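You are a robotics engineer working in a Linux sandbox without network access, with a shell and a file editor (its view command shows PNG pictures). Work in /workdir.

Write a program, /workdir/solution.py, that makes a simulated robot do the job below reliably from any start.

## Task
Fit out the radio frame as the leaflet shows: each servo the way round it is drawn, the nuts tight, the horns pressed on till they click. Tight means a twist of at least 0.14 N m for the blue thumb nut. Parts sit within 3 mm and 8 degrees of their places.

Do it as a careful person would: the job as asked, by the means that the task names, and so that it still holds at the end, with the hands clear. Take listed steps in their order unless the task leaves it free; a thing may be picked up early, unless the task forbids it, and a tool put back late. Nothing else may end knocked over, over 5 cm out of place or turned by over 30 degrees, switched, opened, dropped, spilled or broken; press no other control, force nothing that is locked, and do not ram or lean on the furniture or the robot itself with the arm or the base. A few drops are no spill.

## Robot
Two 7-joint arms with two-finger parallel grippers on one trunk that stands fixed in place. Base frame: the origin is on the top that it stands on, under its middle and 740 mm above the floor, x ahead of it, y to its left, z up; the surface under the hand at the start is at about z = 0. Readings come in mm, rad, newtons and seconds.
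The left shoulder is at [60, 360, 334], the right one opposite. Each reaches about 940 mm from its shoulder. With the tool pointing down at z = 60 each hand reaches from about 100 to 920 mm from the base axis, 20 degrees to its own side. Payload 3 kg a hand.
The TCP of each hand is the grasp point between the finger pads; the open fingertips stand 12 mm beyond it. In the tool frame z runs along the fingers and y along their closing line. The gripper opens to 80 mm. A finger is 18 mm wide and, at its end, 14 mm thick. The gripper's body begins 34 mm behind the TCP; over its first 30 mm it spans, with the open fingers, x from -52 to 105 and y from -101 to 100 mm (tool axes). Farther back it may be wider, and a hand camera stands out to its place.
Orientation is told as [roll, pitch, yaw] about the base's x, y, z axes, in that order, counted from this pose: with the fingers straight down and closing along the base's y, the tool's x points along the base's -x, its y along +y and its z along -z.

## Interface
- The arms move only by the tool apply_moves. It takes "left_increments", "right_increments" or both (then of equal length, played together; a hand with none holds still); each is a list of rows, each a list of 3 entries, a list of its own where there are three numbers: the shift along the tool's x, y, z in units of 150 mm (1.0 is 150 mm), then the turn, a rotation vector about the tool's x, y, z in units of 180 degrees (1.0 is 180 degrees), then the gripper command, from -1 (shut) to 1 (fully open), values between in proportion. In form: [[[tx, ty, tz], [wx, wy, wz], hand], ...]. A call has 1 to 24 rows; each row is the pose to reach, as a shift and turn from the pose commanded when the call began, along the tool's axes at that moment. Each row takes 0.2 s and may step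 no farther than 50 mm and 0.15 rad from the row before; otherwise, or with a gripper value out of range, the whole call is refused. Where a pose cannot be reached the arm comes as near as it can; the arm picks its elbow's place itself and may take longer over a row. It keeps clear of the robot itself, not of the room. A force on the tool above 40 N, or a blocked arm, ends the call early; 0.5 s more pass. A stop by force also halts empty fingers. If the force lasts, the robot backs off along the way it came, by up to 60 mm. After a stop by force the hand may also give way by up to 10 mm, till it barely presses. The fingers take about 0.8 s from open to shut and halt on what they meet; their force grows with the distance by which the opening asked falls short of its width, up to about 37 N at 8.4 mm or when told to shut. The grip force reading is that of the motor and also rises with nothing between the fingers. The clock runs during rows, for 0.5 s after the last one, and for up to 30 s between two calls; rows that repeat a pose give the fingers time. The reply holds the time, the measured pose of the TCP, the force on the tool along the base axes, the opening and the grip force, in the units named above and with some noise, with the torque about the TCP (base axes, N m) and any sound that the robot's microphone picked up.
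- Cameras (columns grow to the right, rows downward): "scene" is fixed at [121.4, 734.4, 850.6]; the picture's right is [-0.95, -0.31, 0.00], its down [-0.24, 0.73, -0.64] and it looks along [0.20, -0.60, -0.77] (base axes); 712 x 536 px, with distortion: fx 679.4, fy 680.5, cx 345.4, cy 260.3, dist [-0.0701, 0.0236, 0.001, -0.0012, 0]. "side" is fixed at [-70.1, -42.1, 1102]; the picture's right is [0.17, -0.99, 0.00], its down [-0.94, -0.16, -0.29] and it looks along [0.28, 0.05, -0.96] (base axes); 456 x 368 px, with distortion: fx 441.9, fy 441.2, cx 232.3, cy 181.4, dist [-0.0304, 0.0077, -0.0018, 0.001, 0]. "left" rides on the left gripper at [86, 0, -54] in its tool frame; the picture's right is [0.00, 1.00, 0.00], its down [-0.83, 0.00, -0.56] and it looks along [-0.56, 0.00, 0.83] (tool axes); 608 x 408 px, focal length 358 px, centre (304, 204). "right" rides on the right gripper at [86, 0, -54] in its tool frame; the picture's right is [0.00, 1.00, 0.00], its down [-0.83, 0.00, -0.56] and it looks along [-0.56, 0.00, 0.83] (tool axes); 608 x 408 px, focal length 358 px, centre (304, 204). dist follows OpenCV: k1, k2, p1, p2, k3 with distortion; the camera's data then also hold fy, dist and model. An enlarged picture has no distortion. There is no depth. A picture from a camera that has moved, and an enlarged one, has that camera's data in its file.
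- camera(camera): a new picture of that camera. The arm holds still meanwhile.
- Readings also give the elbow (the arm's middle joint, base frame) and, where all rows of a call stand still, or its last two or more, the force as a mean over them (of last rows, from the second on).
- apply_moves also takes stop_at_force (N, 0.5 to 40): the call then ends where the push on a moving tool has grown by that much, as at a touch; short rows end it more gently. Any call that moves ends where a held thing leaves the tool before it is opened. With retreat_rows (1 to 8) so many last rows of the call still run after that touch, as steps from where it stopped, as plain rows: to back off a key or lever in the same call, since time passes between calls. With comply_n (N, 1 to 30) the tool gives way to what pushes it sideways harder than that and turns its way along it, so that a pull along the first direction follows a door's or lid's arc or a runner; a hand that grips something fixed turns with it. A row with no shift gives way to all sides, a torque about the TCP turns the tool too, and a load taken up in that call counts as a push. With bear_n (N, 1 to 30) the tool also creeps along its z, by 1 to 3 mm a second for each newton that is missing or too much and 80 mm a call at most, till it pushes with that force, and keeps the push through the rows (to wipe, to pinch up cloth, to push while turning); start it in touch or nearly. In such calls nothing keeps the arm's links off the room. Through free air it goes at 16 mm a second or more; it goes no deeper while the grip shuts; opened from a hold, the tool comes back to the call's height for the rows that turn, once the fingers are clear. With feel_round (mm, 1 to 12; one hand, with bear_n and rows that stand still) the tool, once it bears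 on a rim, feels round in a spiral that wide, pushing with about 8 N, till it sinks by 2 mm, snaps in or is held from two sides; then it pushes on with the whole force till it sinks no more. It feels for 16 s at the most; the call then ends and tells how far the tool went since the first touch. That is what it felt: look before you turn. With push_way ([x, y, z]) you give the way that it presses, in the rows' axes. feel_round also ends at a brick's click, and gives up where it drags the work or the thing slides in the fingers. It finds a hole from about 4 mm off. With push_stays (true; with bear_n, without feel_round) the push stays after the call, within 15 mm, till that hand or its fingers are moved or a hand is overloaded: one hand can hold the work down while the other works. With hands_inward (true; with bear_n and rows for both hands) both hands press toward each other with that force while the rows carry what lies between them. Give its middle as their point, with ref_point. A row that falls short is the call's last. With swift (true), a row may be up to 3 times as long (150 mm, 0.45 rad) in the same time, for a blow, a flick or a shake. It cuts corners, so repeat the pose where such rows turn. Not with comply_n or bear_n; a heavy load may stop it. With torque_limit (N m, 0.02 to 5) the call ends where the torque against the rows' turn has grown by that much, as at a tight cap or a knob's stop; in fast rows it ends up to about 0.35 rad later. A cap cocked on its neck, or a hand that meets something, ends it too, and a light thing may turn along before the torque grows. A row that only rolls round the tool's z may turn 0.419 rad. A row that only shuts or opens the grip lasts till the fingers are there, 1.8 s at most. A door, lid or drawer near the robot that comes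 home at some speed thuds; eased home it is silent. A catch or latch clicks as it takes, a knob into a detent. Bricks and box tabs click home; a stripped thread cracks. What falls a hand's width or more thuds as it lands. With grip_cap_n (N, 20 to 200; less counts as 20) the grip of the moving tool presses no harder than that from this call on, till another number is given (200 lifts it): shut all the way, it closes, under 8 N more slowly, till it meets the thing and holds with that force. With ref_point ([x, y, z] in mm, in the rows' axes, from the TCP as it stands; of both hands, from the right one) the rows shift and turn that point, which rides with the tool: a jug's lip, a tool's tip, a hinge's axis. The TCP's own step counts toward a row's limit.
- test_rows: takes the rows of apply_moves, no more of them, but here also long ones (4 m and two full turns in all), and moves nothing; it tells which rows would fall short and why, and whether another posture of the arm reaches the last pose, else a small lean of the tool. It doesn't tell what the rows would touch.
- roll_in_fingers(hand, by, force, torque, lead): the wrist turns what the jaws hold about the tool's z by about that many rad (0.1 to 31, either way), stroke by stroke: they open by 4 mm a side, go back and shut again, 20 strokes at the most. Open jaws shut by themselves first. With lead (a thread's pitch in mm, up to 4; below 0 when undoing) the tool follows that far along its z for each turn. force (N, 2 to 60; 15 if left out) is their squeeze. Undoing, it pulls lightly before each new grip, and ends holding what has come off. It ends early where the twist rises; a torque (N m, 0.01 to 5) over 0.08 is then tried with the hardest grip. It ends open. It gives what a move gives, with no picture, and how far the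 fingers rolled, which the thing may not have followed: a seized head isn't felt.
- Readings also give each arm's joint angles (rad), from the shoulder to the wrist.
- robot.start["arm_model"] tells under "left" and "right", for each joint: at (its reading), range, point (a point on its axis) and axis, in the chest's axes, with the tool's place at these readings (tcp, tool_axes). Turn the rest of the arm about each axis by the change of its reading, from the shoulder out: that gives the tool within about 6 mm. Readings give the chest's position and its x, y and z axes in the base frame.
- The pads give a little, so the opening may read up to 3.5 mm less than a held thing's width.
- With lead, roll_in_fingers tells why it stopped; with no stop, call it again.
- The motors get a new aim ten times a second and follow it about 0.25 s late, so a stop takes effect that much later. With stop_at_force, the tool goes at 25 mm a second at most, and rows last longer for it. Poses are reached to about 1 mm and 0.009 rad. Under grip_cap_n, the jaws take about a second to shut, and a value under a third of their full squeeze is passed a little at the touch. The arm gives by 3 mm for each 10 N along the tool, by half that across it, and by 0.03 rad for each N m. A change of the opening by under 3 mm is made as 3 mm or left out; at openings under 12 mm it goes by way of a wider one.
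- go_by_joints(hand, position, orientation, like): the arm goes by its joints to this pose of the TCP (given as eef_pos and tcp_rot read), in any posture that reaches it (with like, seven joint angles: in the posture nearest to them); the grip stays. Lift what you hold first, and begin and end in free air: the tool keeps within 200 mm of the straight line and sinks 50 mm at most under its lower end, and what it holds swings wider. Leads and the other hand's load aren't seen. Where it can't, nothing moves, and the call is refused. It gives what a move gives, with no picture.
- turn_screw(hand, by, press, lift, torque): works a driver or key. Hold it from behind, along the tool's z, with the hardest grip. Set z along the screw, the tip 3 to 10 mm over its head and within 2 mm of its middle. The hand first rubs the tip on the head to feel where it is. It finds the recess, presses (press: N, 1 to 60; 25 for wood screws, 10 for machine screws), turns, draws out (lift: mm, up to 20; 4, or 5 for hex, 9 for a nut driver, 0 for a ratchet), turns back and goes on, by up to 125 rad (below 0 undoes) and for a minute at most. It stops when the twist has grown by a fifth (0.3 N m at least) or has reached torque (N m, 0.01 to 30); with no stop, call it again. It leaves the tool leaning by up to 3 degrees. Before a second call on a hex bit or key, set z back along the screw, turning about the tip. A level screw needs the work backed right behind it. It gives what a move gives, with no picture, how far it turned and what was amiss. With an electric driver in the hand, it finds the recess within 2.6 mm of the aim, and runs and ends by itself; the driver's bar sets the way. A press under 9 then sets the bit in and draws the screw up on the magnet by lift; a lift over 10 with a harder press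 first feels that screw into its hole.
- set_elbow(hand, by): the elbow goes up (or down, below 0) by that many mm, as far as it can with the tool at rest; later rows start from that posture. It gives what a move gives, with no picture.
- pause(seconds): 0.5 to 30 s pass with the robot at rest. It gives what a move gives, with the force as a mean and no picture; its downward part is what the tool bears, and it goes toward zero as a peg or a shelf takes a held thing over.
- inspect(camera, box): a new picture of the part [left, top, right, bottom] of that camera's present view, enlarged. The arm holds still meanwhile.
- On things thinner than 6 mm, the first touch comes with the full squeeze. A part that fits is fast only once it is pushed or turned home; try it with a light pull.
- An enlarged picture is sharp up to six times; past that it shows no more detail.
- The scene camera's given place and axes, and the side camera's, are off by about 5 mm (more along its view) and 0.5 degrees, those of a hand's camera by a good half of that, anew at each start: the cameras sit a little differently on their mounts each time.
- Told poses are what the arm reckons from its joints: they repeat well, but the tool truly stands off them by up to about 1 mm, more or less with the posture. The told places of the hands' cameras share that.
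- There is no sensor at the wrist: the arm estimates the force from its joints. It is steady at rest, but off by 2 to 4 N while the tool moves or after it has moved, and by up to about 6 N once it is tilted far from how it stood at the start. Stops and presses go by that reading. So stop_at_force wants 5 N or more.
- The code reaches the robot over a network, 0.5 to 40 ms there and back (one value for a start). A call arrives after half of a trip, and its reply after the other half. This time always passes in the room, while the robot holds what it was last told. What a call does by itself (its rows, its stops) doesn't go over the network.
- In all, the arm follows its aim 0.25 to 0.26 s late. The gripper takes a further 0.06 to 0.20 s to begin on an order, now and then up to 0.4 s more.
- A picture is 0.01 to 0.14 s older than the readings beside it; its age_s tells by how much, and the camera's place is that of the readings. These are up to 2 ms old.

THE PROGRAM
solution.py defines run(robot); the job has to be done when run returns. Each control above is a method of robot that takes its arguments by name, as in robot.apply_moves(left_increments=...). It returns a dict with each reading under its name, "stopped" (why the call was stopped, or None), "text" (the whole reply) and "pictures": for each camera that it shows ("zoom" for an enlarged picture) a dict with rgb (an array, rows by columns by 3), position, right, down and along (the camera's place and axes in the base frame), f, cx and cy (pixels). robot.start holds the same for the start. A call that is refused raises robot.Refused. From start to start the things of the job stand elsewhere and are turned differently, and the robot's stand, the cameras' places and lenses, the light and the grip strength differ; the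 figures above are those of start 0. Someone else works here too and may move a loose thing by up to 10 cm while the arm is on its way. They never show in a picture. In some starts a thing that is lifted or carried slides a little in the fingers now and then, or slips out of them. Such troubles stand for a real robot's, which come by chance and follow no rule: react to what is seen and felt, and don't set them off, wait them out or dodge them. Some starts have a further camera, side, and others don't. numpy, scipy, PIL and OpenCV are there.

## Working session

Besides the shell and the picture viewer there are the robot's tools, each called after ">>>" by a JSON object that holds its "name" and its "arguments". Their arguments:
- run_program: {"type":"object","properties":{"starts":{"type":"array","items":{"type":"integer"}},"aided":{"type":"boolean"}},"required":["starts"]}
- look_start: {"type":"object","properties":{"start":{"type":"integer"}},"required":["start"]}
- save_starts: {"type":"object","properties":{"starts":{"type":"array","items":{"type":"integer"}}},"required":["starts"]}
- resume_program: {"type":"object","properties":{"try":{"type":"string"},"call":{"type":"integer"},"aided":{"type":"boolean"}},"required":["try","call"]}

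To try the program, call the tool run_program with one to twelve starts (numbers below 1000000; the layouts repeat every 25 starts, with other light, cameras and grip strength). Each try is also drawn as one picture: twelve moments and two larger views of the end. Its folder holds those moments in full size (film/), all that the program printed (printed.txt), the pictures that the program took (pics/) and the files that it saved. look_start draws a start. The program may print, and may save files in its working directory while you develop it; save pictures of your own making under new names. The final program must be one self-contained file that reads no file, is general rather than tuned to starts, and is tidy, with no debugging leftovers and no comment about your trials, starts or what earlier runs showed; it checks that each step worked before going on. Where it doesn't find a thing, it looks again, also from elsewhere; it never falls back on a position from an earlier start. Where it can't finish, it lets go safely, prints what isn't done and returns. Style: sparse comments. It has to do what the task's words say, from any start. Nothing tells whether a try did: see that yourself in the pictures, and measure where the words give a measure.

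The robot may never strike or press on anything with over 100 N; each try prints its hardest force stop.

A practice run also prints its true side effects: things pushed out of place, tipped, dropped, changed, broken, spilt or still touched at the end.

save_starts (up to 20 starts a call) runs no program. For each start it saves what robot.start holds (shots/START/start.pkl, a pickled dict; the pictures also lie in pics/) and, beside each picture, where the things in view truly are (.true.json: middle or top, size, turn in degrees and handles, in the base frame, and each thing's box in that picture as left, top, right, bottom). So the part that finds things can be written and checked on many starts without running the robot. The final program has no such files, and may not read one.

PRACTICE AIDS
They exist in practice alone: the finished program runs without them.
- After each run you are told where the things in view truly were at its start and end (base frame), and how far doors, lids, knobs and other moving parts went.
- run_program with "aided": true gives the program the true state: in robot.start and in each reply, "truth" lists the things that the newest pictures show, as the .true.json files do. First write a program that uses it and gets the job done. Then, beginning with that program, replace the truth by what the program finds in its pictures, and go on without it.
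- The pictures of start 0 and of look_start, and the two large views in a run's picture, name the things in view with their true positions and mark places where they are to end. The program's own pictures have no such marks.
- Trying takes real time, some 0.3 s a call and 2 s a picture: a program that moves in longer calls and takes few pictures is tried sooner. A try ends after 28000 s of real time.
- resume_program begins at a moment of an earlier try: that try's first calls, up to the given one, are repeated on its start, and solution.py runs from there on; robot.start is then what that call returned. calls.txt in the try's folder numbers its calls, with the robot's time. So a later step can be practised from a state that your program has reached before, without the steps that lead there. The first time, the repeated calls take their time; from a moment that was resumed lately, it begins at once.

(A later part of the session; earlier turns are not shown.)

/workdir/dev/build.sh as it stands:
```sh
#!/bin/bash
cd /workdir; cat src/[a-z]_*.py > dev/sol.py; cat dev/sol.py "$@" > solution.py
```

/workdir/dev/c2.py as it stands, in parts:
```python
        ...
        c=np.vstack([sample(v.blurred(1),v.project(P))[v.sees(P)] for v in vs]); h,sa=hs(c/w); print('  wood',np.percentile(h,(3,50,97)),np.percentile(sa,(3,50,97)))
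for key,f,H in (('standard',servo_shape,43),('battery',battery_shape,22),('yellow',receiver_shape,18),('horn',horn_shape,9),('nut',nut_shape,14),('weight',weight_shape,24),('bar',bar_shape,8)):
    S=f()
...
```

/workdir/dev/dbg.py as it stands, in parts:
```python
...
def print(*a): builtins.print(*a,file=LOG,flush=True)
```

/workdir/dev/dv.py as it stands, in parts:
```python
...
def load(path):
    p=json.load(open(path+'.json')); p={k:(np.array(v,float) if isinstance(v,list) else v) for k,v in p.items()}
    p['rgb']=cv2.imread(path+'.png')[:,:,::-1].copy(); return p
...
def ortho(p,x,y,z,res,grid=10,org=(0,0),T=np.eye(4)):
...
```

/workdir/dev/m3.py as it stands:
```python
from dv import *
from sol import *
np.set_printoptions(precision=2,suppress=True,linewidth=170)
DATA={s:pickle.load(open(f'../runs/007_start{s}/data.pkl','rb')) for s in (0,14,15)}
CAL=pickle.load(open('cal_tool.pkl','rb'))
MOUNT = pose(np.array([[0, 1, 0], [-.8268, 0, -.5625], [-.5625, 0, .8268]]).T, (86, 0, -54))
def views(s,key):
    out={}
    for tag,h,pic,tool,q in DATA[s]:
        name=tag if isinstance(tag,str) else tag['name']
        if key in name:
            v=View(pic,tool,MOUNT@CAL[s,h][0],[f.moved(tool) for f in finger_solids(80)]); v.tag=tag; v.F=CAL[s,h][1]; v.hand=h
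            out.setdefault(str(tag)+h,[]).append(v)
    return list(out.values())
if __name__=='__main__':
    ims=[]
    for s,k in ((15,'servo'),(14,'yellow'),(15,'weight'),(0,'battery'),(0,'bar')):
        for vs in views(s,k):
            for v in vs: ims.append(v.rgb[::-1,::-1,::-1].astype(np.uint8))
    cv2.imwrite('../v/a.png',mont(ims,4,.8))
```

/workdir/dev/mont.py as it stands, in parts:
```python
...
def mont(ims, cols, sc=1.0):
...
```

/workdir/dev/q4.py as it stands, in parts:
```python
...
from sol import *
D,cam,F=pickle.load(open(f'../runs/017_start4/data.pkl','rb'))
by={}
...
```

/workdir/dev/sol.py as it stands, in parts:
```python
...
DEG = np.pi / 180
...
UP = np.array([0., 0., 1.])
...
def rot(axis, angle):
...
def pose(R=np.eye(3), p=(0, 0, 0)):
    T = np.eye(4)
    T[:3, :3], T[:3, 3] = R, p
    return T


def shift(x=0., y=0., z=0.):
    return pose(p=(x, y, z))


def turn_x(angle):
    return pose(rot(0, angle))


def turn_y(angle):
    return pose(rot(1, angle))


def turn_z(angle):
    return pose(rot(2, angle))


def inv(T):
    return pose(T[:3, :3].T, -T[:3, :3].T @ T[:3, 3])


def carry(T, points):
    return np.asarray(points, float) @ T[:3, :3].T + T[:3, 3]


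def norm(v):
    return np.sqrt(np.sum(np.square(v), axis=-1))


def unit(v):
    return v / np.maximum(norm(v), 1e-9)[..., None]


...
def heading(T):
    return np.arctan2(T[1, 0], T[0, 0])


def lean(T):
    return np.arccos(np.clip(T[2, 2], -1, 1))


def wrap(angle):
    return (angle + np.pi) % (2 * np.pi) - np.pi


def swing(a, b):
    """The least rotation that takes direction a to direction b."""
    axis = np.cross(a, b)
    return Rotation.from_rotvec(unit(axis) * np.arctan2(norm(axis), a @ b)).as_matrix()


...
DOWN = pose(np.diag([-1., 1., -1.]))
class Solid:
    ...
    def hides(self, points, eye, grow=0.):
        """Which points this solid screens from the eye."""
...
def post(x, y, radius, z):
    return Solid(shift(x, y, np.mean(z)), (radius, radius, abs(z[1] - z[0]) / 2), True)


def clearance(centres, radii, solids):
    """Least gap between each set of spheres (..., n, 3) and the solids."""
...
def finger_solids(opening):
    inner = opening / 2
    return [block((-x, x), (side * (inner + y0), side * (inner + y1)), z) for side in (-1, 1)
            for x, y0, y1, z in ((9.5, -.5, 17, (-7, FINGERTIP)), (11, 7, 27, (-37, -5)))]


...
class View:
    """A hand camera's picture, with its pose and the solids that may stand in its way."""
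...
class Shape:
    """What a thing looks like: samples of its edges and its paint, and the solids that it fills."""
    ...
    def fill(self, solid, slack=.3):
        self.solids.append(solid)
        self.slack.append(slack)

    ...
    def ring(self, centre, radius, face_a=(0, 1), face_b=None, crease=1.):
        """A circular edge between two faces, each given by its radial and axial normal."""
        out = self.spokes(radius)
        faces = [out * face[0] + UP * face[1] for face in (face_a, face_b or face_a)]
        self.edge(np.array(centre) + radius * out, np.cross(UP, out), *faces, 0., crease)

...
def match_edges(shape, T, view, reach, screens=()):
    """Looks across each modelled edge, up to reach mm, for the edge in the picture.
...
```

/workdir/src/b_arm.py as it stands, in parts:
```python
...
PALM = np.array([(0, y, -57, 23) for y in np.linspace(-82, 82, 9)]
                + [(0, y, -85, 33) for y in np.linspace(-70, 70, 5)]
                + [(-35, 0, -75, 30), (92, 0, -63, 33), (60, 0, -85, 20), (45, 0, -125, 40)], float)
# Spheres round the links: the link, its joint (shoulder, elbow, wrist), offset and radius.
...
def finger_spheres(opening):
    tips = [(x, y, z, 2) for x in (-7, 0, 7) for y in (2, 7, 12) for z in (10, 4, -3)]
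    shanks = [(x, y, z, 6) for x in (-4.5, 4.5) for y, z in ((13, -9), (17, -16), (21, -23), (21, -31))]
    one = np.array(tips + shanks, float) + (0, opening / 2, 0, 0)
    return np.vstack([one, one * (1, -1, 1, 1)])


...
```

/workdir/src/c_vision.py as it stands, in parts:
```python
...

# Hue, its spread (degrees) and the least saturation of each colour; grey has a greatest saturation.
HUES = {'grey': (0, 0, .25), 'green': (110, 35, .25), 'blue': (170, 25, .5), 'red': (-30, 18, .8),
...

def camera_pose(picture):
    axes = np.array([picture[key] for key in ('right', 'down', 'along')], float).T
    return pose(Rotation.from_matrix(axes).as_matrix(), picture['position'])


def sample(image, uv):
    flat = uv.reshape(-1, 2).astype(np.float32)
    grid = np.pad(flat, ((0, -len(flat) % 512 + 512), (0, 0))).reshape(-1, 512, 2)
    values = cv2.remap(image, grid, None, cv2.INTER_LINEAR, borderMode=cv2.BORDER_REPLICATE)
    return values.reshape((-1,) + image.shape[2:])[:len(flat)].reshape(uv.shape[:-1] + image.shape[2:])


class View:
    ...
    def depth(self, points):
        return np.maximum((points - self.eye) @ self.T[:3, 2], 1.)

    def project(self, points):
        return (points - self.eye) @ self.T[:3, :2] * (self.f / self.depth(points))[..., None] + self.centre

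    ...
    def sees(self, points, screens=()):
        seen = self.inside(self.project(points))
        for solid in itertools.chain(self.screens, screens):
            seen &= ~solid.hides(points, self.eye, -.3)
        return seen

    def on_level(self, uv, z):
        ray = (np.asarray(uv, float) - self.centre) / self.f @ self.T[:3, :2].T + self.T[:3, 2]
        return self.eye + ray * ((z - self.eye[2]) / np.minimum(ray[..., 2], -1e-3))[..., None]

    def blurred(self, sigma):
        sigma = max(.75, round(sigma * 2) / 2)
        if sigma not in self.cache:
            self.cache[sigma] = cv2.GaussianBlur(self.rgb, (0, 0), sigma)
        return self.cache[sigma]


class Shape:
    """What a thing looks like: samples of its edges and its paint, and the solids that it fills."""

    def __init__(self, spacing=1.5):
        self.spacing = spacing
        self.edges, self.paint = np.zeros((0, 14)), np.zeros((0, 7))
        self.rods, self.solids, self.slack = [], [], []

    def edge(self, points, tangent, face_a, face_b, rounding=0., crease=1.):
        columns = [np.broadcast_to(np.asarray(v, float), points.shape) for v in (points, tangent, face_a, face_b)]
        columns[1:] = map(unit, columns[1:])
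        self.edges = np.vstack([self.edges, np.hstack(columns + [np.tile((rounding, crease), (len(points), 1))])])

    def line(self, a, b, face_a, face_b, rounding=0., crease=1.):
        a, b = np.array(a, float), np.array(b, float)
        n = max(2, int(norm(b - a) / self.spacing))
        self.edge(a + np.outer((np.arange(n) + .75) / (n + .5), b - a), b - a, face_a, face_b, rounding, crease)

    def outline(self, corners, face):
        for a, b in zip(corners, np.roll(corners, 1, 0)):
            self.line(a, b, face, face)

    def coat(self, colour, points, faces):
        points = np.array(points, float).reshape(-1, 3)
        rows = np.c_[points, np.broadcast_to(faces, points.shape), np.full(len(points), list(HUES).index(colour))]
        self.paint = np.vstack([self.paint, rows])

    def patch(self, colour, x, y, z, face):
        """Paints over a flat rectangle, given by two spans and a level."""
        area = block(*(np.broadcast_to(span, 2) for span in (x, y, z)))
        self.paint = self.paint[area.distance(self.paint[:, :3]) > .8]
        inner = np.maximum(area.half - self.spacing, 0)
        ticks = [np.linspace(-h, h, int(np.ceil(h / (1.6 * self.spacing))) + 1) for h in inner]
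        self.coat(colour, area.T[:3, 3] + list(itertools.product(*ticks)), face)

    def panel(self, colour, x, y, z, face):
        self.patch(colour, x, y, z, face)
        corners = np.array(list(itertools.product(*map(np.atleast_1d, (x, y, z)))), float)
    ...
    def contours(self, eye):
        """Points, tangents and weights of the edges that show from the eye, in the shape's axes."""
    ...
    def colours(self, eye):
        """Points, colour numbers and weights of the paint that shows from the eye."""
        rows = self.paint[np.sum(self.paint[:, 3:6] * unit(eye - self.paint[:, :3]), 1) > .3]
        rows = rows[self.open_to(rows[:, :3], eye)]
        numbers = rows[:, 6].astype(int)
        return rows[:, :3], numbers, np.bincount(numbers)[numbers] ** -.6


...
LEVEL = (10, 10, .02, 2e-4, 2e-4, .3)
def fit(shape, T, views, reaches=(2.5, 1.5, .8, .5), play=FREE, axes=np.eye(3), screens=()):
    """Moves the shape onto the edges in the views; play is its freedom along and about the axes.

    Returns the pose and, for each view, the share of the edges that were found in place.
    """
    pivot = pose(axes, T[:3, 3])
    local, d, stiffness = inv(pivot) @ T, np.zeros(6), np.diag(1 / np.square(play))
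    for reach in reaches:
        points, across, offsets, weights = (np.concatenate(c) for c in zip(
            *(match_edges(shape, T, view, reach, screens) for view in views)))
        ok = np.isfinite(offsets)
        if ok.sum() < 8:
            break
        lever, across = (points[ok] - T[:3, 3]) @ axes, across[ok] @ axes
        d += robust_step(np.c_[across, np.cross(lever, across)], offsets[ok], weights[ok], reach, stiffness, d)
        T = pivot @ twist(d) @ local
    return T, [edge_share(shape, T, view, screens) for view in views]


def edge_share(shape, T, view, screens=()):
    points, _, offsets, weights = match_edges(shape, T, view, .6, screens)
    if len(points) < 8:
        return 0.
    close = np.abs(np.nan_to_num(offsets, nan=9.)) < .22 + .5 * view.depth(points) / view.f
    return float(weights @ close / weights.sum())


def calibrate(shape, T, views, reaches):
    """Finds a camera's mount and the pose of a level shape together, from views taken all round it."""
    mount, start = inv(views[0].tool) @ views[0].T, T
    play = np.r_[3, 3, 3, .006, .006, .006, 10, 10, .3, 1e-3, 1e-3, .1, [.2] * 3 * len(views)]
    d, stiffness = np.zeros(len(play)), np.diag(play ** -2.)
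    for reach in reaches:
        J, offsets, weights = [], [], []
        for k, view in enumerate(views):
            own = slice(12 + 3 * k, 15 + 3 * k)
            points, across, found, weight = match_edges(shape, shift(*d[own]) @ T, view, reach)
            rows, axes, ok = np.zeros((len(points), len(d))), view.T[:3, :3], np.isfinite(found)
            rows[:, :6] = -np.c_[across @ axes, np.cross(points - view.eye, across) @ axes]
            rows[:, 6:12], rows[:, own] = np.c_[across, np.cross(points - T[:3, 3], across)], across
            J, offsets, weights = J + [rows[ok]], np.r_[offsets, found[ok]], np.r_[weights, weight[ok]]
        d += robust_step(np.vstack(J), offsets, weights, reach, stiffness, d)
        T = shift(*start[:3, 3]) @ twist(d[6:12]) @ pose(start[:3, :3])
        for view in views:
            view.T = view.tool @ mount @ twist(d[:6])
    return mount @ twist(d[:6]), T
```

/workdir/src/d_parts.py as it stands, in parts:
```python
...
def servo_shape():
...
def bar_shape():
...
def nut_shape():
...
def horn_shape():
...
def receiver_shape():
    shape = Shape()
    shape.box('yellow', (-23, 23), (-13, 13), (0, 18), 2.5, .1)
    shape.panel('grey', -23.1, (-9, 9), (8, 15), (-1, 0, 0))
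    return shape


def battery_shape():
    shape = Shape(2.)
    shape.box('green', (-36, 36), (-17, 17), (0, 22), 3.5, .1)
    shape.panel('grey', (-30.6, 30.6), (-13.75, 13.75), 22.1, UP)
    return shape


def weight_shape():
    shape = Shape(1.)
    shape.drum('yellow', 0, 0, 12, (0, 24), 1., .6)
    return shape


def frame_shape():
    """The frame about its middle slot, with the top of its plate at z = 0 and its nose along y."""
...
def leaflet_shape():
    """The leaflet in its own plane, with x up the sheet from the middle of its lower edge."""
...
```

```bash
cd /workdir && python3 - <<'E'
p='src/c_vision.py'; s=open(p).read()
old=s[s.index("# Hue, its spread"):s.index("def camera_pose")]
new='''# For each colour: its hue and the spread of it in degrees, its least and its greatest saturation.
HUES = {'grey': (0, 400, -1, .22), 'green': (118, 42, .14, 9), 'blue': (180, 22, .5, 9), 'red': (-22, 24, .55, 9),
        'yellow': (22, 13, .55, 9), 'wood': (8, 22, .15, .7), 'purple': (-105, 35, .22, 9)}


def ramp(value, low, high):
    return np.clip((value - low) / (high - low), 0, 1)


def hue_and_saturation(rgb):
    r, g, b = np.moveaxis(np.log(rgb + 8), -1, 0)
    u, v = (r - b) / 2 ** .5, (2 * g - r - b) / 6 ** .5
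    return np.arctan2(v, u), np.hypot(u, v)


def tints(rgb):
    """How much each pixel is of each colour, from 0 to 1."""
    hue, saturation = hue_and_saturation(rgb)
    return {name: ramp(np.abs(wrap(hue - middle * DEG)), 1.25 * spread * DEG, .75 * spread * DEG)
            * ramp(saturation, low - .2 * abs(low), low + .2 * abs(low)) * ramp(saturation, 1.25 * high, .75 * high)
            for name, (middle, spread, low, high) in HUES.items()}


def white_of(views):
    """The colour that grey things have in these views."""
    pixels, white = np.vstack([view.blurred(2)[::4, ::4].reshape(-1, 3) for view in views]), np.array([1.07, 1.04, .89])
    for limit in (.22, .18, .14, .1):
        saturation = hue_and_saturation(pixels / white)[1]
        white = np.median(pixels[saturation <= max(limit, np.percentile(saturation, 10))], 0)
        white /= white.mean()
    return white


'''
s=s.replace(old,new)
s=s.replace('''        return self.cache[sigma]

''','''        return self.cache[sigma]

    def reduced(self, scale):
        """A smaller copy of the picture, the places of its pixels, and which of them are not screened."""
        small = cv2.resize(self.rgb, None, fx=scale, fy=scale, interpolation=cv2.INTER_AREA)
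        uv = (np.indices(small.shape[:2])[::-1].transpose(1, 2, 0) + .5) / scale - .5
        return small, uv, ~self.covered(uv, self.screens, 2.)

    def covered(self, uv, solids, grow):
        far, mask = self.eye + 3000 * self.rays(uv).reshape(-1, 3), np.zeros(uv.shape[:-1], bool)
        for solid in solids:
            mask |= solid.hides(far, self.eye, grow).reshape(mask.shape)
        return mask

    def cues(self, scale):
        """Reduced maps of the edges in eight directions, followed by those of the colours."""
        small, _, shown = self.reduced(scale)
        gx, gy = (cv2.Sobel(np.sqrt(small + 10), -1, *order) / 8 for order in ((1, 0), (0, 1)))
        whole, maps = np.hypot(norm(gx), norm(gy)) + 1e-6, []
        for angle in np.arange(8) * np.pi / 8:
            across = norm(gx * np.cos(angle) + gy * np.sin(angle))
            edges = across ** 2 / (across ** 2 + .06) * (across / whole) ** 6
            maps.append(np.where(shown, cv2.GaussianBlur(edges, (0, 0), .9), .15))
        maps += [np.where(shown, tint, .4) for tint in tints(small).values()]
        return np.array(maps, np.float32)

    def blobs(self, distance, masks):
        """Pixels round which a colour stands out, strongest first, for each colour."""
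        grain = 3.
        small, uv, shown = self.reduced(min(1., distance / self.f / grain))
        shown &= ~self.covered(uv, masks, 3.)
        ground = cv2.medianBlur(np.clip(small, 0, 255).astype(np.uint8), 33).astype(np.float32)
        maps, light = tints(small), np.log((small.mean(2) + 8) / (ground.mean(2) + 8))
        contrast = np.maximum(ramp(light, -.08, -.3), (1 - tints(ground)['grey']) * ramp(light, .55, .35))
        maps['black'] = np.maximum(maps['grey'] * contrast, maps['purple'])
        maps['white'] = maps['grey'] * ramp(light, .08, .3)
        found = {}
        for name, tint in maps.items():
            tint = (tint * shown).astype(np.float32)
            heap = cv2.GaussianBlur(tint, (0, 0), 8 / grain) - .5 * cv2.GaussianBlur(tint, (0, 0), 25 / grain)
            peaks = (heap > .15) & (heap == cv2.dilate(heap, np.ones((13, 13))))
            found[name] = uv[peaks][np.argsort(-heap[peaks])]
        return found

''')
s=s.replace('''    def on_level(self, uv, z):
        ray = (np.asarray(uv, float) - self.centre) / self.f @ self.T[:3, :2].T + self.T[:3, 2]
''','''    def rays(self, uv):
        return unit((np.asarray(uv, float) - self.centre) / self.f @ self.T[:3, :2].T + self.T[:3, 2])

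    def on_level(self, uv, z):
        ray = self.rays(uv)
''')
s=s.replace('''def calibrate(shape''','''def paint_share(shape, T, view, screens=()):
    points, numbers, weights = shape.colours(carry(inv(T), view.eye))
    points = carry(T, points)
    weights = weights * view.sees(points, screens)
    found = np.choose(numbers, list(tints(sample(view.blurred(2), view.project(points))).values()))
    return float((weights @ found + 1e-3) / (weights.sum() + 1e-3))


def likeness(shape, T, views, screens=()):
    """How well the shape explains the views, from 0 to 1."""
    scores = [edge_share(shape, T, view, screens) * paint_share(shape, T, view, screens) for view in views]
    return float(np.mean(scores))


def sweep(shape, middle, poses, views, span, grain):
    """Slides the shape from each pose up to span mm over the views; returns (score, pose), best first."""
    centres = np.array([carry(T, middle) for T in poses])
    scores, lines = np.ones(len(poses)), []
    for view in views:
        scale = min(1., float(np.median(view.depth(centres))) / view.f / grain)
        n = int(np.ceil(span * view.f * scale / np.median(view.depth(centres))))
        maps = np.pad(view.cues(scale), ((0, 0), (2 * n, 2 * n), (2 * n, 2 * n)), constant_values=.15)
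        windows = np.lib.stride_tricks.sliding_window_view(maps, (2 * n + 1, 2 * n + 1), (1, 2))

        def gather(layers, points, weights):
            cells = np.rint((view.project(points) + .5) * scale - .5).astype(int) + n
            u, v = np.clip(cells, 0, np.array(windows.shape[2:0:-1]) - 1).T
            return np.tensordot(np.float32(weights / weights.sum()), windows[layers, v, u], 1) if len(u) else 1.

        moves = []
        for k, T in enumerate(poses):
            eye = carry(inv(T), view.eye)
            points, tangents, weights = (column[::2] for column in shape.contours(eye))
            way = view.project(carry(T, points + tangents)) - view.project(carry(T, points))
            layers = np.rint(np.arctan2(way[:, 1], way[:, 0]) * 8 / np.pi + 4).astype(int) % 8
            heat = gather(layers, carry(T, points), weights)
            points, numbers, weights = shape.colours(eye)
            heat = heat * gather(8 + numbers, carry(T, points), weights)
            scores[k] *= heat.max() ** (1 / len(views))
            moves.append(np.unravel_index(heat.argmax(), heat.shape)[::-1])
        lines.append((view.eye, view.rays(view.project(centres) + (np.array(moves) - n) / scale)))
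    planes = [(np.eye(3) - rays[:, :, None] * rays[:, None], eye) for eye, rays in lines]
    A = sum(P for P, _ in planes) + 1e-3 * np.outer(UP, UP)
    moved = np.linalg.solve(A, (sum(P @ eye for P, eye in planes) + 1e-3 * centres * UP)[..., None])[..., 0]
    scores /= 1 + sum(norm(np.einsum('nij,nj->ni', P, moved - eye)) for P, eye in planes) ** 2 / 100
    return [(scores[k], shift(*moved[k] - centres[k]) @ poses[k]) for k in np.argsort(-scores)]


def footprint(views, colour, level):
    """Level pose of the largest patch of a colour in the views, with y along its length."""
    grid = np.stack(np.meshgrid(np.arange(0, 700, 3.), np.arange(-720, 720, 3.), [level], indexing='ij'), -1)[:, :, 0]
    seen = [view.sees(grid.reshape(-1, 3)).reshape(grid.shape[:2]) for view in views]
    votes = [tints(sample(view.blurred(1), view.project(grid)))[colour] for view in views]
    mask = np.uint8(np.sum(np.multiply(votes, seen), 0) > .5 * np.sum(seen, 0))
    mask = cv2.morphologyEx(mask, cv2.MORPH_CLOSE, np.ones((4, 4)))
    count, labels, stats, _ = cv2.connectedComponentsWithStats(cv2.morphologyEx(mask, cv2.MORPH_OPEN, np.ones((5, 5))))
    for label in 1 + np.argsort(-stats[1:, cv2.CC_STAT_AREA])[:3]:
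        (x, y), (a, b), angle = cv2.minAreaRect(np.float32(grid[labels == label][:, :2]))
        yield shift(x, y, level) @ turn_z((angle + 90 * (a > b)) * DEG)


def calibrate(shape''')
s=s.replace('''    """Moves the shape onto the edges in the views; play is its freedom along and about the axes.

    Returns the pose and, for each view, the share of the edges that were found in place.
    """''','''    """Moves the shape onto the edges in the views; play is its freedom along and about the axes."""''')
s=s.replace("    return T, [edge_share(shape, T, view, screens) for view in views]","    return T")
open(p,'w').write(s)
E
cat >> src/d_parts.py <<'E'
def sphere_points(count):
    z = 1 - (2 * np.arange(count) + 1) / count
    return np.sqrt(1 - z * z)[:, None] * rot(2, 2.39996 * np.arange(count))[:, :, 0] + z[:, None] * UP


# Spots of the finger pads that may take hold (tool x and z), and what each costs.
PAD_SPOTS = ((0, 7.5, 0), (0, 3, .15), (0, 9.7, .25), (6, 9.3, .7), (-6, 9.3, .7))
GRASP_ANGLES = np.add.outer((0, 90, 180, 270), (0, 15, 30, 35, 45, 55, 60, 75)).ravel() * DEG


class Kind:
    """A sort of part: its looks, its symmetries, the ways it can lie and the ways it can be held.

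    Each hold is a point between the pads, the axis along which they close, and the width there.
    """

    def __init__(self, name, shape, clue, spins, flips, ups, holds, entry):
        self.name, self.shape, self.clue, self.entry, self.round = name, shape, clue, entry, spins > 2
        self.skin = shape.edges[:, [0, 1, 2, 12]]
        self.middle = UP * (self.skin[:, 2] + self.skin[:, 3]).max() / 2
        self.radius = (norm(self.skin[:, :3] - self.middle) + self.skin[:, 3]).max()
        self.turns = np.array([shift(*self.middle) @ turn_z(2 * np.pi * k / spins) @ turn_x(np.pi * flip)
                               @ shift(*-self.middle) for k in range(spins) for flip in range(flips)])
        self.ups = np.array(ups, float)
        grasps = [(shift(*point) @ pose(swing(np.eye(3)[1], np.eye(3)[axis])) @ turn_y(angle) @ turn_z(side) @ DOWN
                   @ shift(-x, 0, -z), width, cost + .1 * rank)
                  for rank, (point, axis, width) in enumerate(holds) for angle in GRASP_ANGLES
                  for side in (0, np.pi) for x, z, cost in PAD_SPOTS]
        grasps = [(G, width, cost) for G, width, cost in grasps if self.fits_in_hand(G, width)]
        self.grasps, self.widths, self.costs = map(np.array, zip(*grasps))

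    def fits_in_hand(self, G, width):
        spheres = np.vstack([PALM, finger_spheres(width + 2)])
        return clearance(carry(G, spheres[:, :3]), spheres[:, 3], self.shape.solids) > .7

    def centre(self, T):
        return carry(T, self.middle)

    def bottom(self, T):
        return (carry(T, self.skin[:, :3])[:, 2] - self.skin[:, 3]).min()

    def tidy(self, T):
        """The same pose, with a leaning round part spun so that its y axis is level."""
        if self.round and abs(T[2, 2]) < .999:
            return T @ turn_z(np.arctan2(T[2, 1], T[2, 0]))
        return T

    def twin(self, T, like):
        """Of the poses that look the same as T, the one that is turned most like the given one."""
        twins = T @ self.turns
        best = twins[np.einsum('nij,ij->n', twins[:, :3, :3], like[:3, :3]).argmax()]
        return pose(swing(like[:3, 2], best[:3, 2]) @ like[:3, :3], best[:3, 3]) if self.round else best

    def mismatch(self, A, B):
        """How far the part's surface moves between two poses, at the most."""
        return norm(carry(self.twin(A, B), self.skin[:, :3]) - carry(B, self.skin[:, :3])).max()

    def distinct(self, ups):
        kept = []
        for up in ups:
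            if all((self.turns[:, :3, :3] @ up @ known).max() < .975 for known in kept):
                kept.append(up)
        return kept

    def attitudes(self, centre, ups, count):
        """Poses about a centre, with each of the part's given directions upward, at so many headings."""
        return [shift(*centre) @ turn_z(yaw) @ pose(swing(up + 1e-7, UP)) @ shift(*-self.middle)
                for up in self.distinct(ups)
                for yaw in np.arange(1 if self.round and abs(up[2]) == 1 else count) * 2 * np.pi / count]

    def settled(self, T, levels):
        """The pose laid flat on the nearest level, or None if it is not nearly so."""
        ups = (T @ self.turns)[:, :3, :3] @ self.ups.T
        up = max(ups.transpose(0, 2, 1).reshape(-1, 3), key=lambda way: way[2])
        flat = shift(*self.centre(T)) @ pose(swing(up, UP)) @ shift(*-self.centre(T)) @ T
        flat = shift(z=min((level - self.bottom(flat) for level in levels), key=abs)) @ flat
        return flat if self.mismatch(flat, T) < 2.2 else None

    def recognise(self, views, centre, span, levels, screens=(), tumbled=False):
        """The likeliest pose near a point, with its likeness; tumbled tries every attitude."""
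        ups, grain = (sphere_points(100), 2.) if tumbled else (self.ups, 1.4)
        poses = self.attitudes(centre, ups, int(np.clip(2.2 * self.radius / grain, 16, 24 if tumbled else 144)))
        starts, found = [], []
        ranked = sweep(self.shape, self.middle, poses, views, span, grain)
        for score, T in ranked[:60]:
            if len(starts) < 6 and score > .7 * ranked[0][0] and all(self.mismatch(T, S) > 7 for S in starts):
                starts.append(T)
        for T in starts or [ranked[0][1]]:
            T = fit(self.shape, T, views, (3.5, 2.5, 2, 1.5, 1, .6), screens=screens)
            sunk = self.bottom(T) < levels[0] - 3 - 9 * (lean(T) % (np.pi / 2) > .05)
            found.append((likeness(self.shape, T, views, screens) * (.5 if sunk else .88), T))
            flat = self.settled(T, levels)
            if flat is not None:
                flat = fit(self.shape, flat, views, (1.5, .8, .5), LEVEL, screens=screens)
                found.append((likeness(self.shape, flat, views, screens), flat))
        score, T = max(found, key=lambda entry: entry[0])
        return self.tidy(T), score


X, Y, Z = np.eye(3)
SERVO = Kind('servo', servo_shape(), 'black', 1, 1, (Z, Y, -Y),
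             [((0, 0, 34.5), 0, 40), ((0, 0, 26), 1, 20), ((0, 0, 27.4), 0, 54), ((0, 0, 11), 0, 40)], 25.8)
BAR = Kind('clamp bar', bar_shape(), 'red', 2, 2, (Z, Y), [((58, 0, 6.2), 1, 12)], 21.6)
NUT = Kind('thumb nut', nut_shape(), 'blue', 12, 1, (Z, -Z, X), [((0, 0, 8.5), 1, 20.6)], 8.5)
HORN = Kind('servo horn', horn_shape(), 'white', 12, 1, (Z, -Z, X), [((0, 0, 6.5), 1, 22), ((0, 0, 4), 1, 22)], 3.)
RECEIVER = Kind('receiver', receiver_shape(), 'yellow', 1, 1, (Z, -Z, Y, -Y),
                [((0, 0, 13), 1, 26), ((0, 0, 11), 0, 46), ((0, 0, 9), 2, 18)], 6.)
BATTERY = Kind('battery', battery_shape(), 'white', 2, 1, (Z, -Z, Y),
               [((0, 0, 15), 1, 34), ((0, 0, 12), 0, 72), ((0, 0, 11), 2, 22)], 8.)
WEIGHT = Kind('nose weight', weight_shape(), 'yellow', 12, 2, (Z, X), [((0, 0, 16), 1, 24)], 8.)
KIT = {SERVO: 3, BAR: 2, NUT: 4, HORN: 3, RECEIVER: 1, BATTERY: 1, WEIGHT: 1}
FRAME, LEAFLET = frame_shape(), leaflet_shape()


E
python3 - <<'E'
p='/workdir/src/b_arm.py'; s=open(p).read()
s=s.replace("+ [(-35, 0, -75, 30), (92, 0, -63, 33), (60, 0, -85, 20), (45, 0, -125, 40)], float)",
"+ [(-40, y, -56, 16) for y in (-18, 0, 18)] + [(-30, 0, -80, 26)]\n                + [(88, -10, -76, 26), (88, 10, -76, 26), (65, 0, -75, 24), (45, 0, -125, 40)], float)")
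open(p,'w').write(s)
E
dev/build.sh; cd dev; cat > r1.py <<'E'
import time; t0=time.time()
from m3 import *
print('import',time.time()-t0,[(k.name,len(k.grasps)) for k in KIT])
KINDS={'standard':SERVO,'battery':BATTERY,'yellow':RECEIVER,'horn':HORN,'nut':NUT,'weight':WEIGHT,'bar':BAR}
ims=[]
for s in DATA:
    W={vs[0].hand:white_of(vs) for vs in views(s,'survey')}
    SV=[v for vs in views(s,'survey') for v in vs]
    for v in SV: v.rgb/=np.float32(W[v.hand])
    for c,l in(('wood',47),('green',9)): T=next(footprint(SV,c,l)); print(s,c,T[:3,3],heading(T)/DEG)
    for v in SV[::2]:
        im=np.clip(v.rgb[:,:,::-1],0,255).astype(np.uint8).copy()
        for c,uv in v.blobs(420,[]).items():
            if c in('black','white','red','blue','yellow'):
                for i,u in enumerate(uv): cv2.putText(im,c[0]+c[-1]+str(i),tuple(map(int,u)),0,.4,(255,0,255),1)
        ims.append(im)
    for key,K in KINDS.items():
        for vs in views(s,key):
            for v in vs: v.rgb/=np.float32(W[v.hand])
            t=vs[0].tag; out=[]
            for use,tum in((vs[:1],0),(vs,0),(vs,1)):
                t0=time.time(); T,sc=K.recognise(use,np.array(t['centre'])+(8,-6,3),22,(0,9,21),tumbled=tum)
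                out.append(f'{sc:.2f} {K.centre(T)-t["centre"]} l{lean(T)/DEG:.0f} h{heading(T)/DEG:.0f} {time.time()-t0:.1f}s')
            print(s,key,t['tilt'],t['yaw'],' | '.join(out))
cv2.imwrite('../v/a.png',mont(ims,3))
E
python3 r1.py
```

```text
import 1.4360864162445068 [('servo', 946), ('clamp bar', 215), ('thumb nut', 320), ('servo horn', 640), ('receiver', 960), ('battery', 920), ('nose weight', 320)]
0 wood [274.5  54.   47. ] 180.0
0 green [343.5  54.    9. ] 180.0
0 standard 0 -159.0 0.81 [ 0.17 -0.3  -0.5 ] l0 h-68 0.3s | 0.71 [ 0.28 -0.32 -0.5 ] l0 h-68 0.6s | 0.39 [ 1.21 -3.5  -9.49] l171 h-69 6.7s
0 standard 0 -52.0 0.74 [-0.22  0.3  -0.5 ] l0 h38 0.4s | 0.72 [ 0.1   0.54 -0.5 ] l0 h38 0.5s | 0.72 [ 0.1   0.54 -0.5 ] l0 h38 6.2s
0 battery 0 -176.0 0.80 [-1.26  0.09  1.66] l3 h93 0.1s | 0.67 [-0.53 -0.03  0.05] l0 h94 0.2s | 0.67 [-0.53 -0.03  0.05] l0 h-86 1.4s
0 yellow 16 44.0 0.85 [-0.38  0.79 -0.39] l167 h133 0.1s | 0.75 [-0.42  0.82  0.07] l164 h132 0.3s | 0.75 [-0.42  0.82  0.07] l164 h132 2.1s
0 horn 0 -90.0 0.86 [ 0.19  0.53 -0.45] l0 h0 0.1s | 0.84 [ 0.09  0.51 -0.45] l0 h-0 0.1s | 0.85 [ 0.09  0.51 -0.45] l0 h-135 0.7s
0 nut 0 -90.0 0.78 [-2.81  1.2   6.84] l5 h-24 0.1s | 0.68 [-0.76  0.18  0.  ] l0 h-0 0.2s | 0.69 [-0.74  0.19  0.  ] l0 h-112 0.7s
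0 weight 0 111.0 0.78 [ 0.61  0.25 -0.  ] l0 h0 0.1s | 0.76 [ 0.66  0.23 -0.  ] l0 h0 0.1s | 0.76 [ 0.66  0.23 -0.  ] l0 h0 0.5s
0 bar 0 -90.0 0.88 [-0.41  0.13 -0.83] l2 h90 0.2s | 0.88 [-0.49 -0.09 -0.56] l2 h-90 0.4s | 0.88 [-0.48 -0.09 -0.56] l2 h90 0.8s
14 wood [274.5 -96.   47. ] 180.0
14 green [342.  -97.5   9. ] 180.0
14 standard 0 -143.0 0.73 [-0.91 -0.08 -0.5 ] l0 h-53 0.2s | 0.73 [-0.91 -0.08 -0.5 ] l0 h-53 0.2s | 0.65 [-1.82  0.68  2.55] l155 h126 2.9s
14 standard 90 -34.0 0.62 [ 1.37 -0.53  0.1 ] l90 h49 0.3s | 0.62 [ 1.37 -0.53  0.1 ] l90 h49 0.3s | 0.62 [ 1.37 -0.53  0.1 ] l90 h49 2.9s
14 battery 0 -109.0 0.90 [0.56 0.52 0.05] l0 h-19 0.1s | 0.78 [0.56 0.57 0.05] l0 h-19 0.3s | 0.77 [0.56 0.57 0.05] l0 h161 1.2s
14 yellow 90 2.0 1.00 [0.18 0.45 0.  ] l90 h-89 0.1s | 0.89 [0.26 0.47 0.  ] l90 h-89 0.3s | 0.89 [0.27 0.47 0.  ] l90 h-89 2.0s
14 horn 0 -90.0 0.85 [-0.28 -0.47 -0.45] l0 h0 0.1s | 0.53 [-0.28 -0.47 -0.45] l0 h0 0.2s | 0.54 [-0.28 -0.47 -0.45] l0 h46 0.6s
14 nut 0 -90.0 0.68 [ 0.79 -0.82  3.52] l3 h80 0.1s | 0.71 [ 0.77  0.42 -0.  ] l0 h0 0.2s | 0.72 [0.79 0.44 0.  ] l0 h-67 0.7s
14 weight 0 -165.0 0.74 [ 0.23 -0.09 -0.  ] l0 h-0 0.1s | 0.72 [ 0.26 -0.06 -0.  ] l0 h0 0.1s | 0.73 [ 0.26 -0.06 -0.  ] l0 h21 0.5s
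14 bar 0 -90.0 0.74 [  0.32 -16.15   0.98] l2 h-90 0.2s | 0.84 [ 0.25 -4.54  0.  ] l0 h-90 0.5s | 0.84 [ 0.25 -4.55  0.  ] l0 h90 0.7s
15 wood [ 274.5 -147.    47. ] 180.0
15 green [ 345. -147.    9.] 180.0
15 standard 0 135.0 0.80 [ 0.34  0.4  -0.5 ] l0 h-135 0.3s | 0.78 [ 0.32  0.27 -0.5 ] l0 h-135 0.7s | 0.35 [-1.69  1.34 -5.72] l170 h-135 5.6s
15 standard 0 103.0 0.80 [-0.09  0.31 -0.5 ] l0 h-166 0.2s | 0.80 [-0.09  0.31 -0.5 ] l0 h-166 0.2s | 0.68 [1.26 0.07 2.4 ] l168 h-166 2.8s
15 standard 90 161.0 0.79 [ 0.37 -0.37  0.1 ] l90 h-4 0.3s | 0.79 [ 0.37 -0.37  0.1 ] l90 h-4 0.3s | 0.79 [ 0.37 -0.37  0.1 ] l90 h-4 2.9s
15 battery 0 23.0 0.99 [ 0.5  -0.28  0.05] l0 h113 0.1s | 0.80 [ 0.45 -0.59  0.72] l1 h112 0.2s | 0.81 [ 0.46 -0.57  0.67] l1 h-67 1.3s
15 yellow 0 -96.0 0.99 [ 0.75 -0.28  0.  ] l0 h-6 0.1s | 0.75 [ 0.74 -0.32 -0.  ] l0 h-6 0.3s | 0.73 [ 0.48 -0.44  0.74] l178 h-6 2.0s
15 horn 0 -90.0 0.88 [ 0.04  0.56 -0.45] l0 h0 0.1s | 0.90 [-0.01  0.4  -0.45] l0 h0 0.1s | 0.90 [-0.01  0.41 -0.45] l0 h23 0.7s
15 nut 0 -90.0 0.74 [-0.27 -1.33  4.87] l3 h82 0.1s | 0.66 [ 0.43 -0.28  0.  ] l0 h0 0.2s | 0.67 [ 0.44 -0.21 -0.  ] l0 h-45 0.7s
15 weight 90 173.0 0.85 [-0.35  0.28 -0.01] l90 h83 0.1s | 0.84 [-0.62  0.11 -0.01] l90 h-98 0.4s | 0.89 [-0.61  0.11  0.  ] l90 h-98 0.4s
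15 bar 0 -90.0 0.52 [ 0.89 -2.67  5.38] l99 h-90 0.2s | 0.59 [ 1.01 -1.62  1.13] l2 h90 0.5s | 0.58 [ 0.31 -0.13  0.  ] l0 h90 0.9s
```

View /workdir/v/a.png

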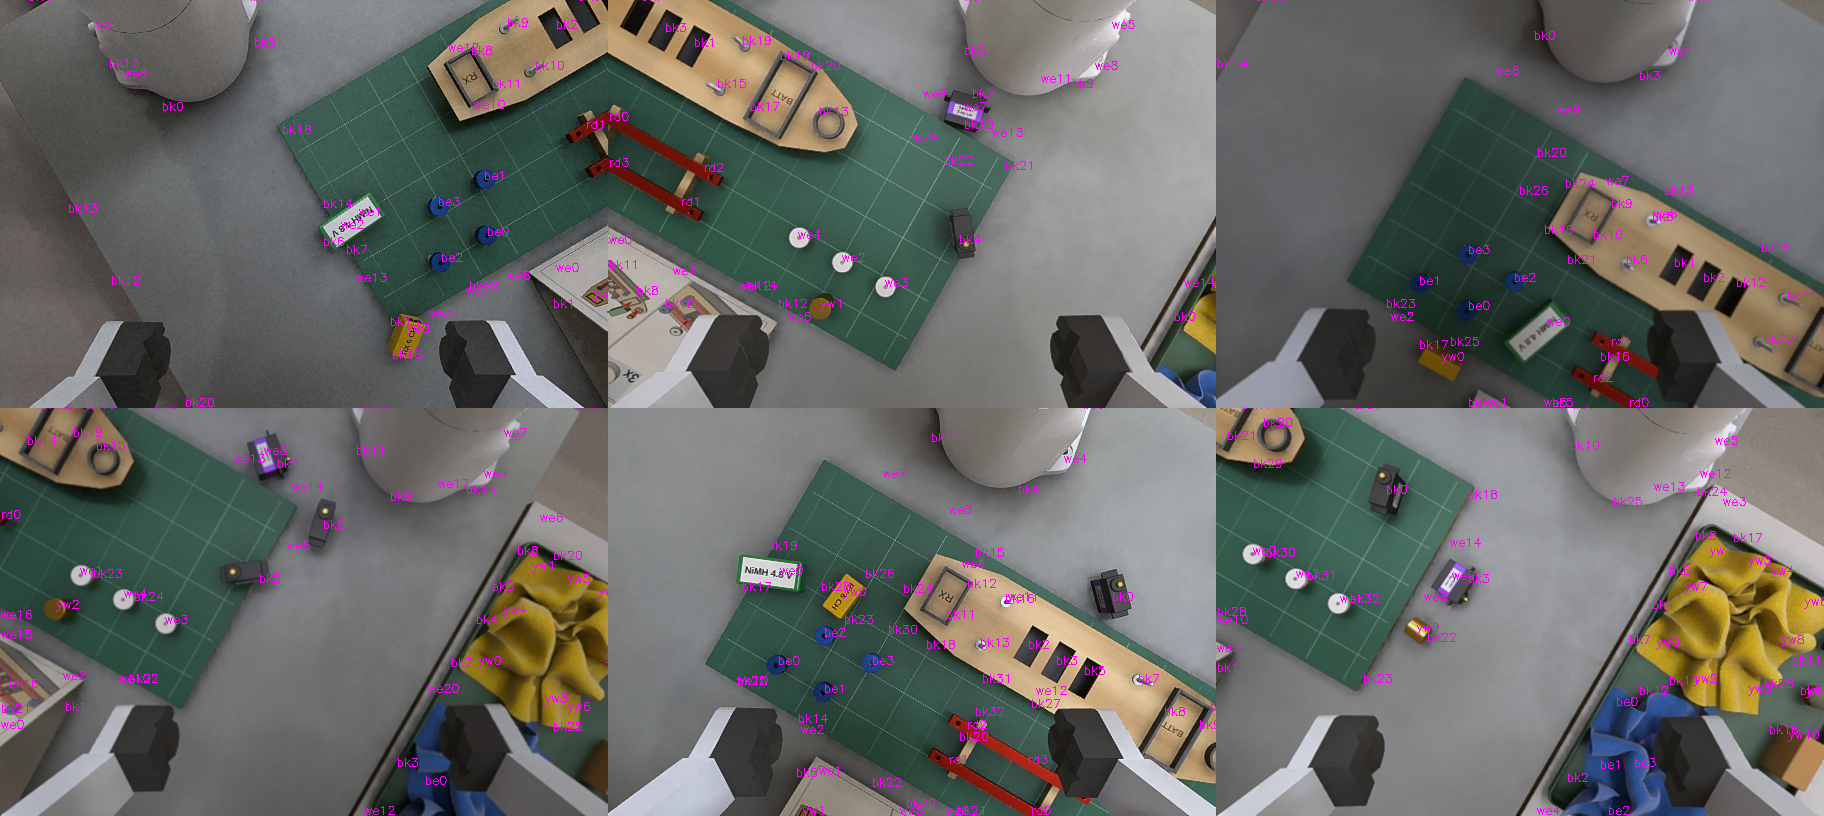

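```bash
cd /workdir/dev && cat > q6.py <<'E'
from m3 import *
import inspect
ims=[]
for s in(15,):
    W={vs[0].hand:white_of(vs) for vs in views(s,'survey')}
    for vs in views(s,'yellow'):
        for v in vs: v.rgb/=np.float32(W[v.hand])
        T,sc=RECEIVER.recognise(vs,np.array(vs[0].tag['centre']),22,(0,9,21))
        ims.append(np.clip(ortho(vs[0],(-15,15),(-25,25),18,.05,2,T=T@turn_z(np.pi/2)),0,255).astype(np.uint8))
cv2.imwrite('../v/a.png',mont(ims,1))
def horn(R=11,z0=4,rt=10.5,zc=8.5,dot=2.2,top=9,rb=11):
    S=Shape(1); S.fill(post(0,0,R,(z0,top)),.6); S.rods.append((0,0,R,z0+.5,zc)); S.ring((0,0,top),rt,(0,1),(1,1),.3); S.ring((0,0,zc),R,(1,0),(1,1),.3); S.ring((0,0,z0),R,(1,0),(0,-1),.3); S.ring((0,0,top+.3),dot); return S
def nut(R=10.4,z0=4.5,rt=9.7,zc=13.4,hole=2.85,rc=10.3):
    S=Shape(1); S.fill(post(0,0,R,(z0,14)),.8); S.rods.append((0,0,R,z0+.5,zc)); S.ring((0,0,14),rt,(0,1),(1,1),.3); S.ring((0,0,zc),rc,(1,0),(1,1),.3); S.ring((0,0,z0),R,(1,0),(0,-1),.3); S.ring((0,0,14),hole); return S
D,cam,F=pickle.load(open(f'../runs/017_start4/data.pkl','rb'))
for key,f in(('nut',nut),('horn',horn)):
    cases=[]
    for s in DATA:
        for vs in views(s,key):
            c=vs[0].tag['centre']; cases+=[(shift(c[0],c[1],21),v) for v in vs]
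    P_=[d for d in D if d[0].startswith('pick') and key in d[0]]
    for i in range(0,len(P_),5):
        c=P_[i+2][3][:3,3]
        for t,h,pic,tool,g in P_[i:i+4]: cases.append((shift(c[0],c[1],21),View(pic,tool,cam[h],[x.moved(tool) for x in finger_solids(g)])))
    P={k:v.default for k,v in inspect.signature(f).parameters.items()}
    cases=[(fit(f(),T,[v],play=LEVEL),v) for T,v in cases]; cases=[(T,v) for T,v in cases if edge_share(f(),T,v)>.4]
    def cost(P):
        S=f(**P); c=0
        for T,v in cases:
            T=fit(S,T,[v],(1,.7),LEVEL); p,a,o,w=match_edges(S,T,v,.8)
            c+=np.sum(w*np.minimum(np.abs(np.nan_to_num(o,nan=.8)),.8))/w.sum()
        return c/len(cases)
    best=cost(P); print(best)
    for st in (.5,.25,.1,.05):
        for k in P:
            for d in(st,-st):
                while True:
                    Q=dict(P); Q[k]=round(Q[k]+d,2); c=cost(Q)
                    if c<best-2e-4: best,P=c,Q
                    else: break
    print(key,len(cases),round(best,3),P)
    S=f(**P); print(np.array([fit(S,T,[v],play=(9,9,9,1e-3,1e-3,1e-3))[2,3]-21 for T,v in cases]).round(1)); print(np.array([edge_share(S,fit(S,T,[v],play=LEVEL),v) for T,v in cases]))
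E
python3 q6.py
```

```text
0.23415892494900659
nut 22 0.103 {'R': 10.7, 'z0': 4.6, 'rt': 10.1, 'zc': 13.55, 'hole': 3.45, 'rc': 10.5}
[ 0.2 -0.  -2.5 -0.5  0.2  0.2  0.4  0.4 -0.2 -0.   0.5  0.1  0.   1.1  0.   0.1 -0.  -0.   0.4  0.3 -0.   0. ]
[0.86 0.94 0.84 0.96 0.87 0.98 0.93 0.96 0.92 0.92 0.95 0.96 0.92 0.93 0.94 0.97 0.91 0.92 0.93 0.97 0.92 0.92]
0.09453132326616583
horn 10 0.082 {'R': 11, 'z0': 3.9, 'rt': 10.6, 'zc': 8.3, 'dot': 2.2, 'top': 9, 'rb': 11}
[-0.3 -0.2  0.3 -0.   0.2  0.2  0.1  0.2 -0.5 -1. ]
[0.9  0.96 0.88 0.97 0.92 0.98 0.93 0.98 0.99 0.73]
```

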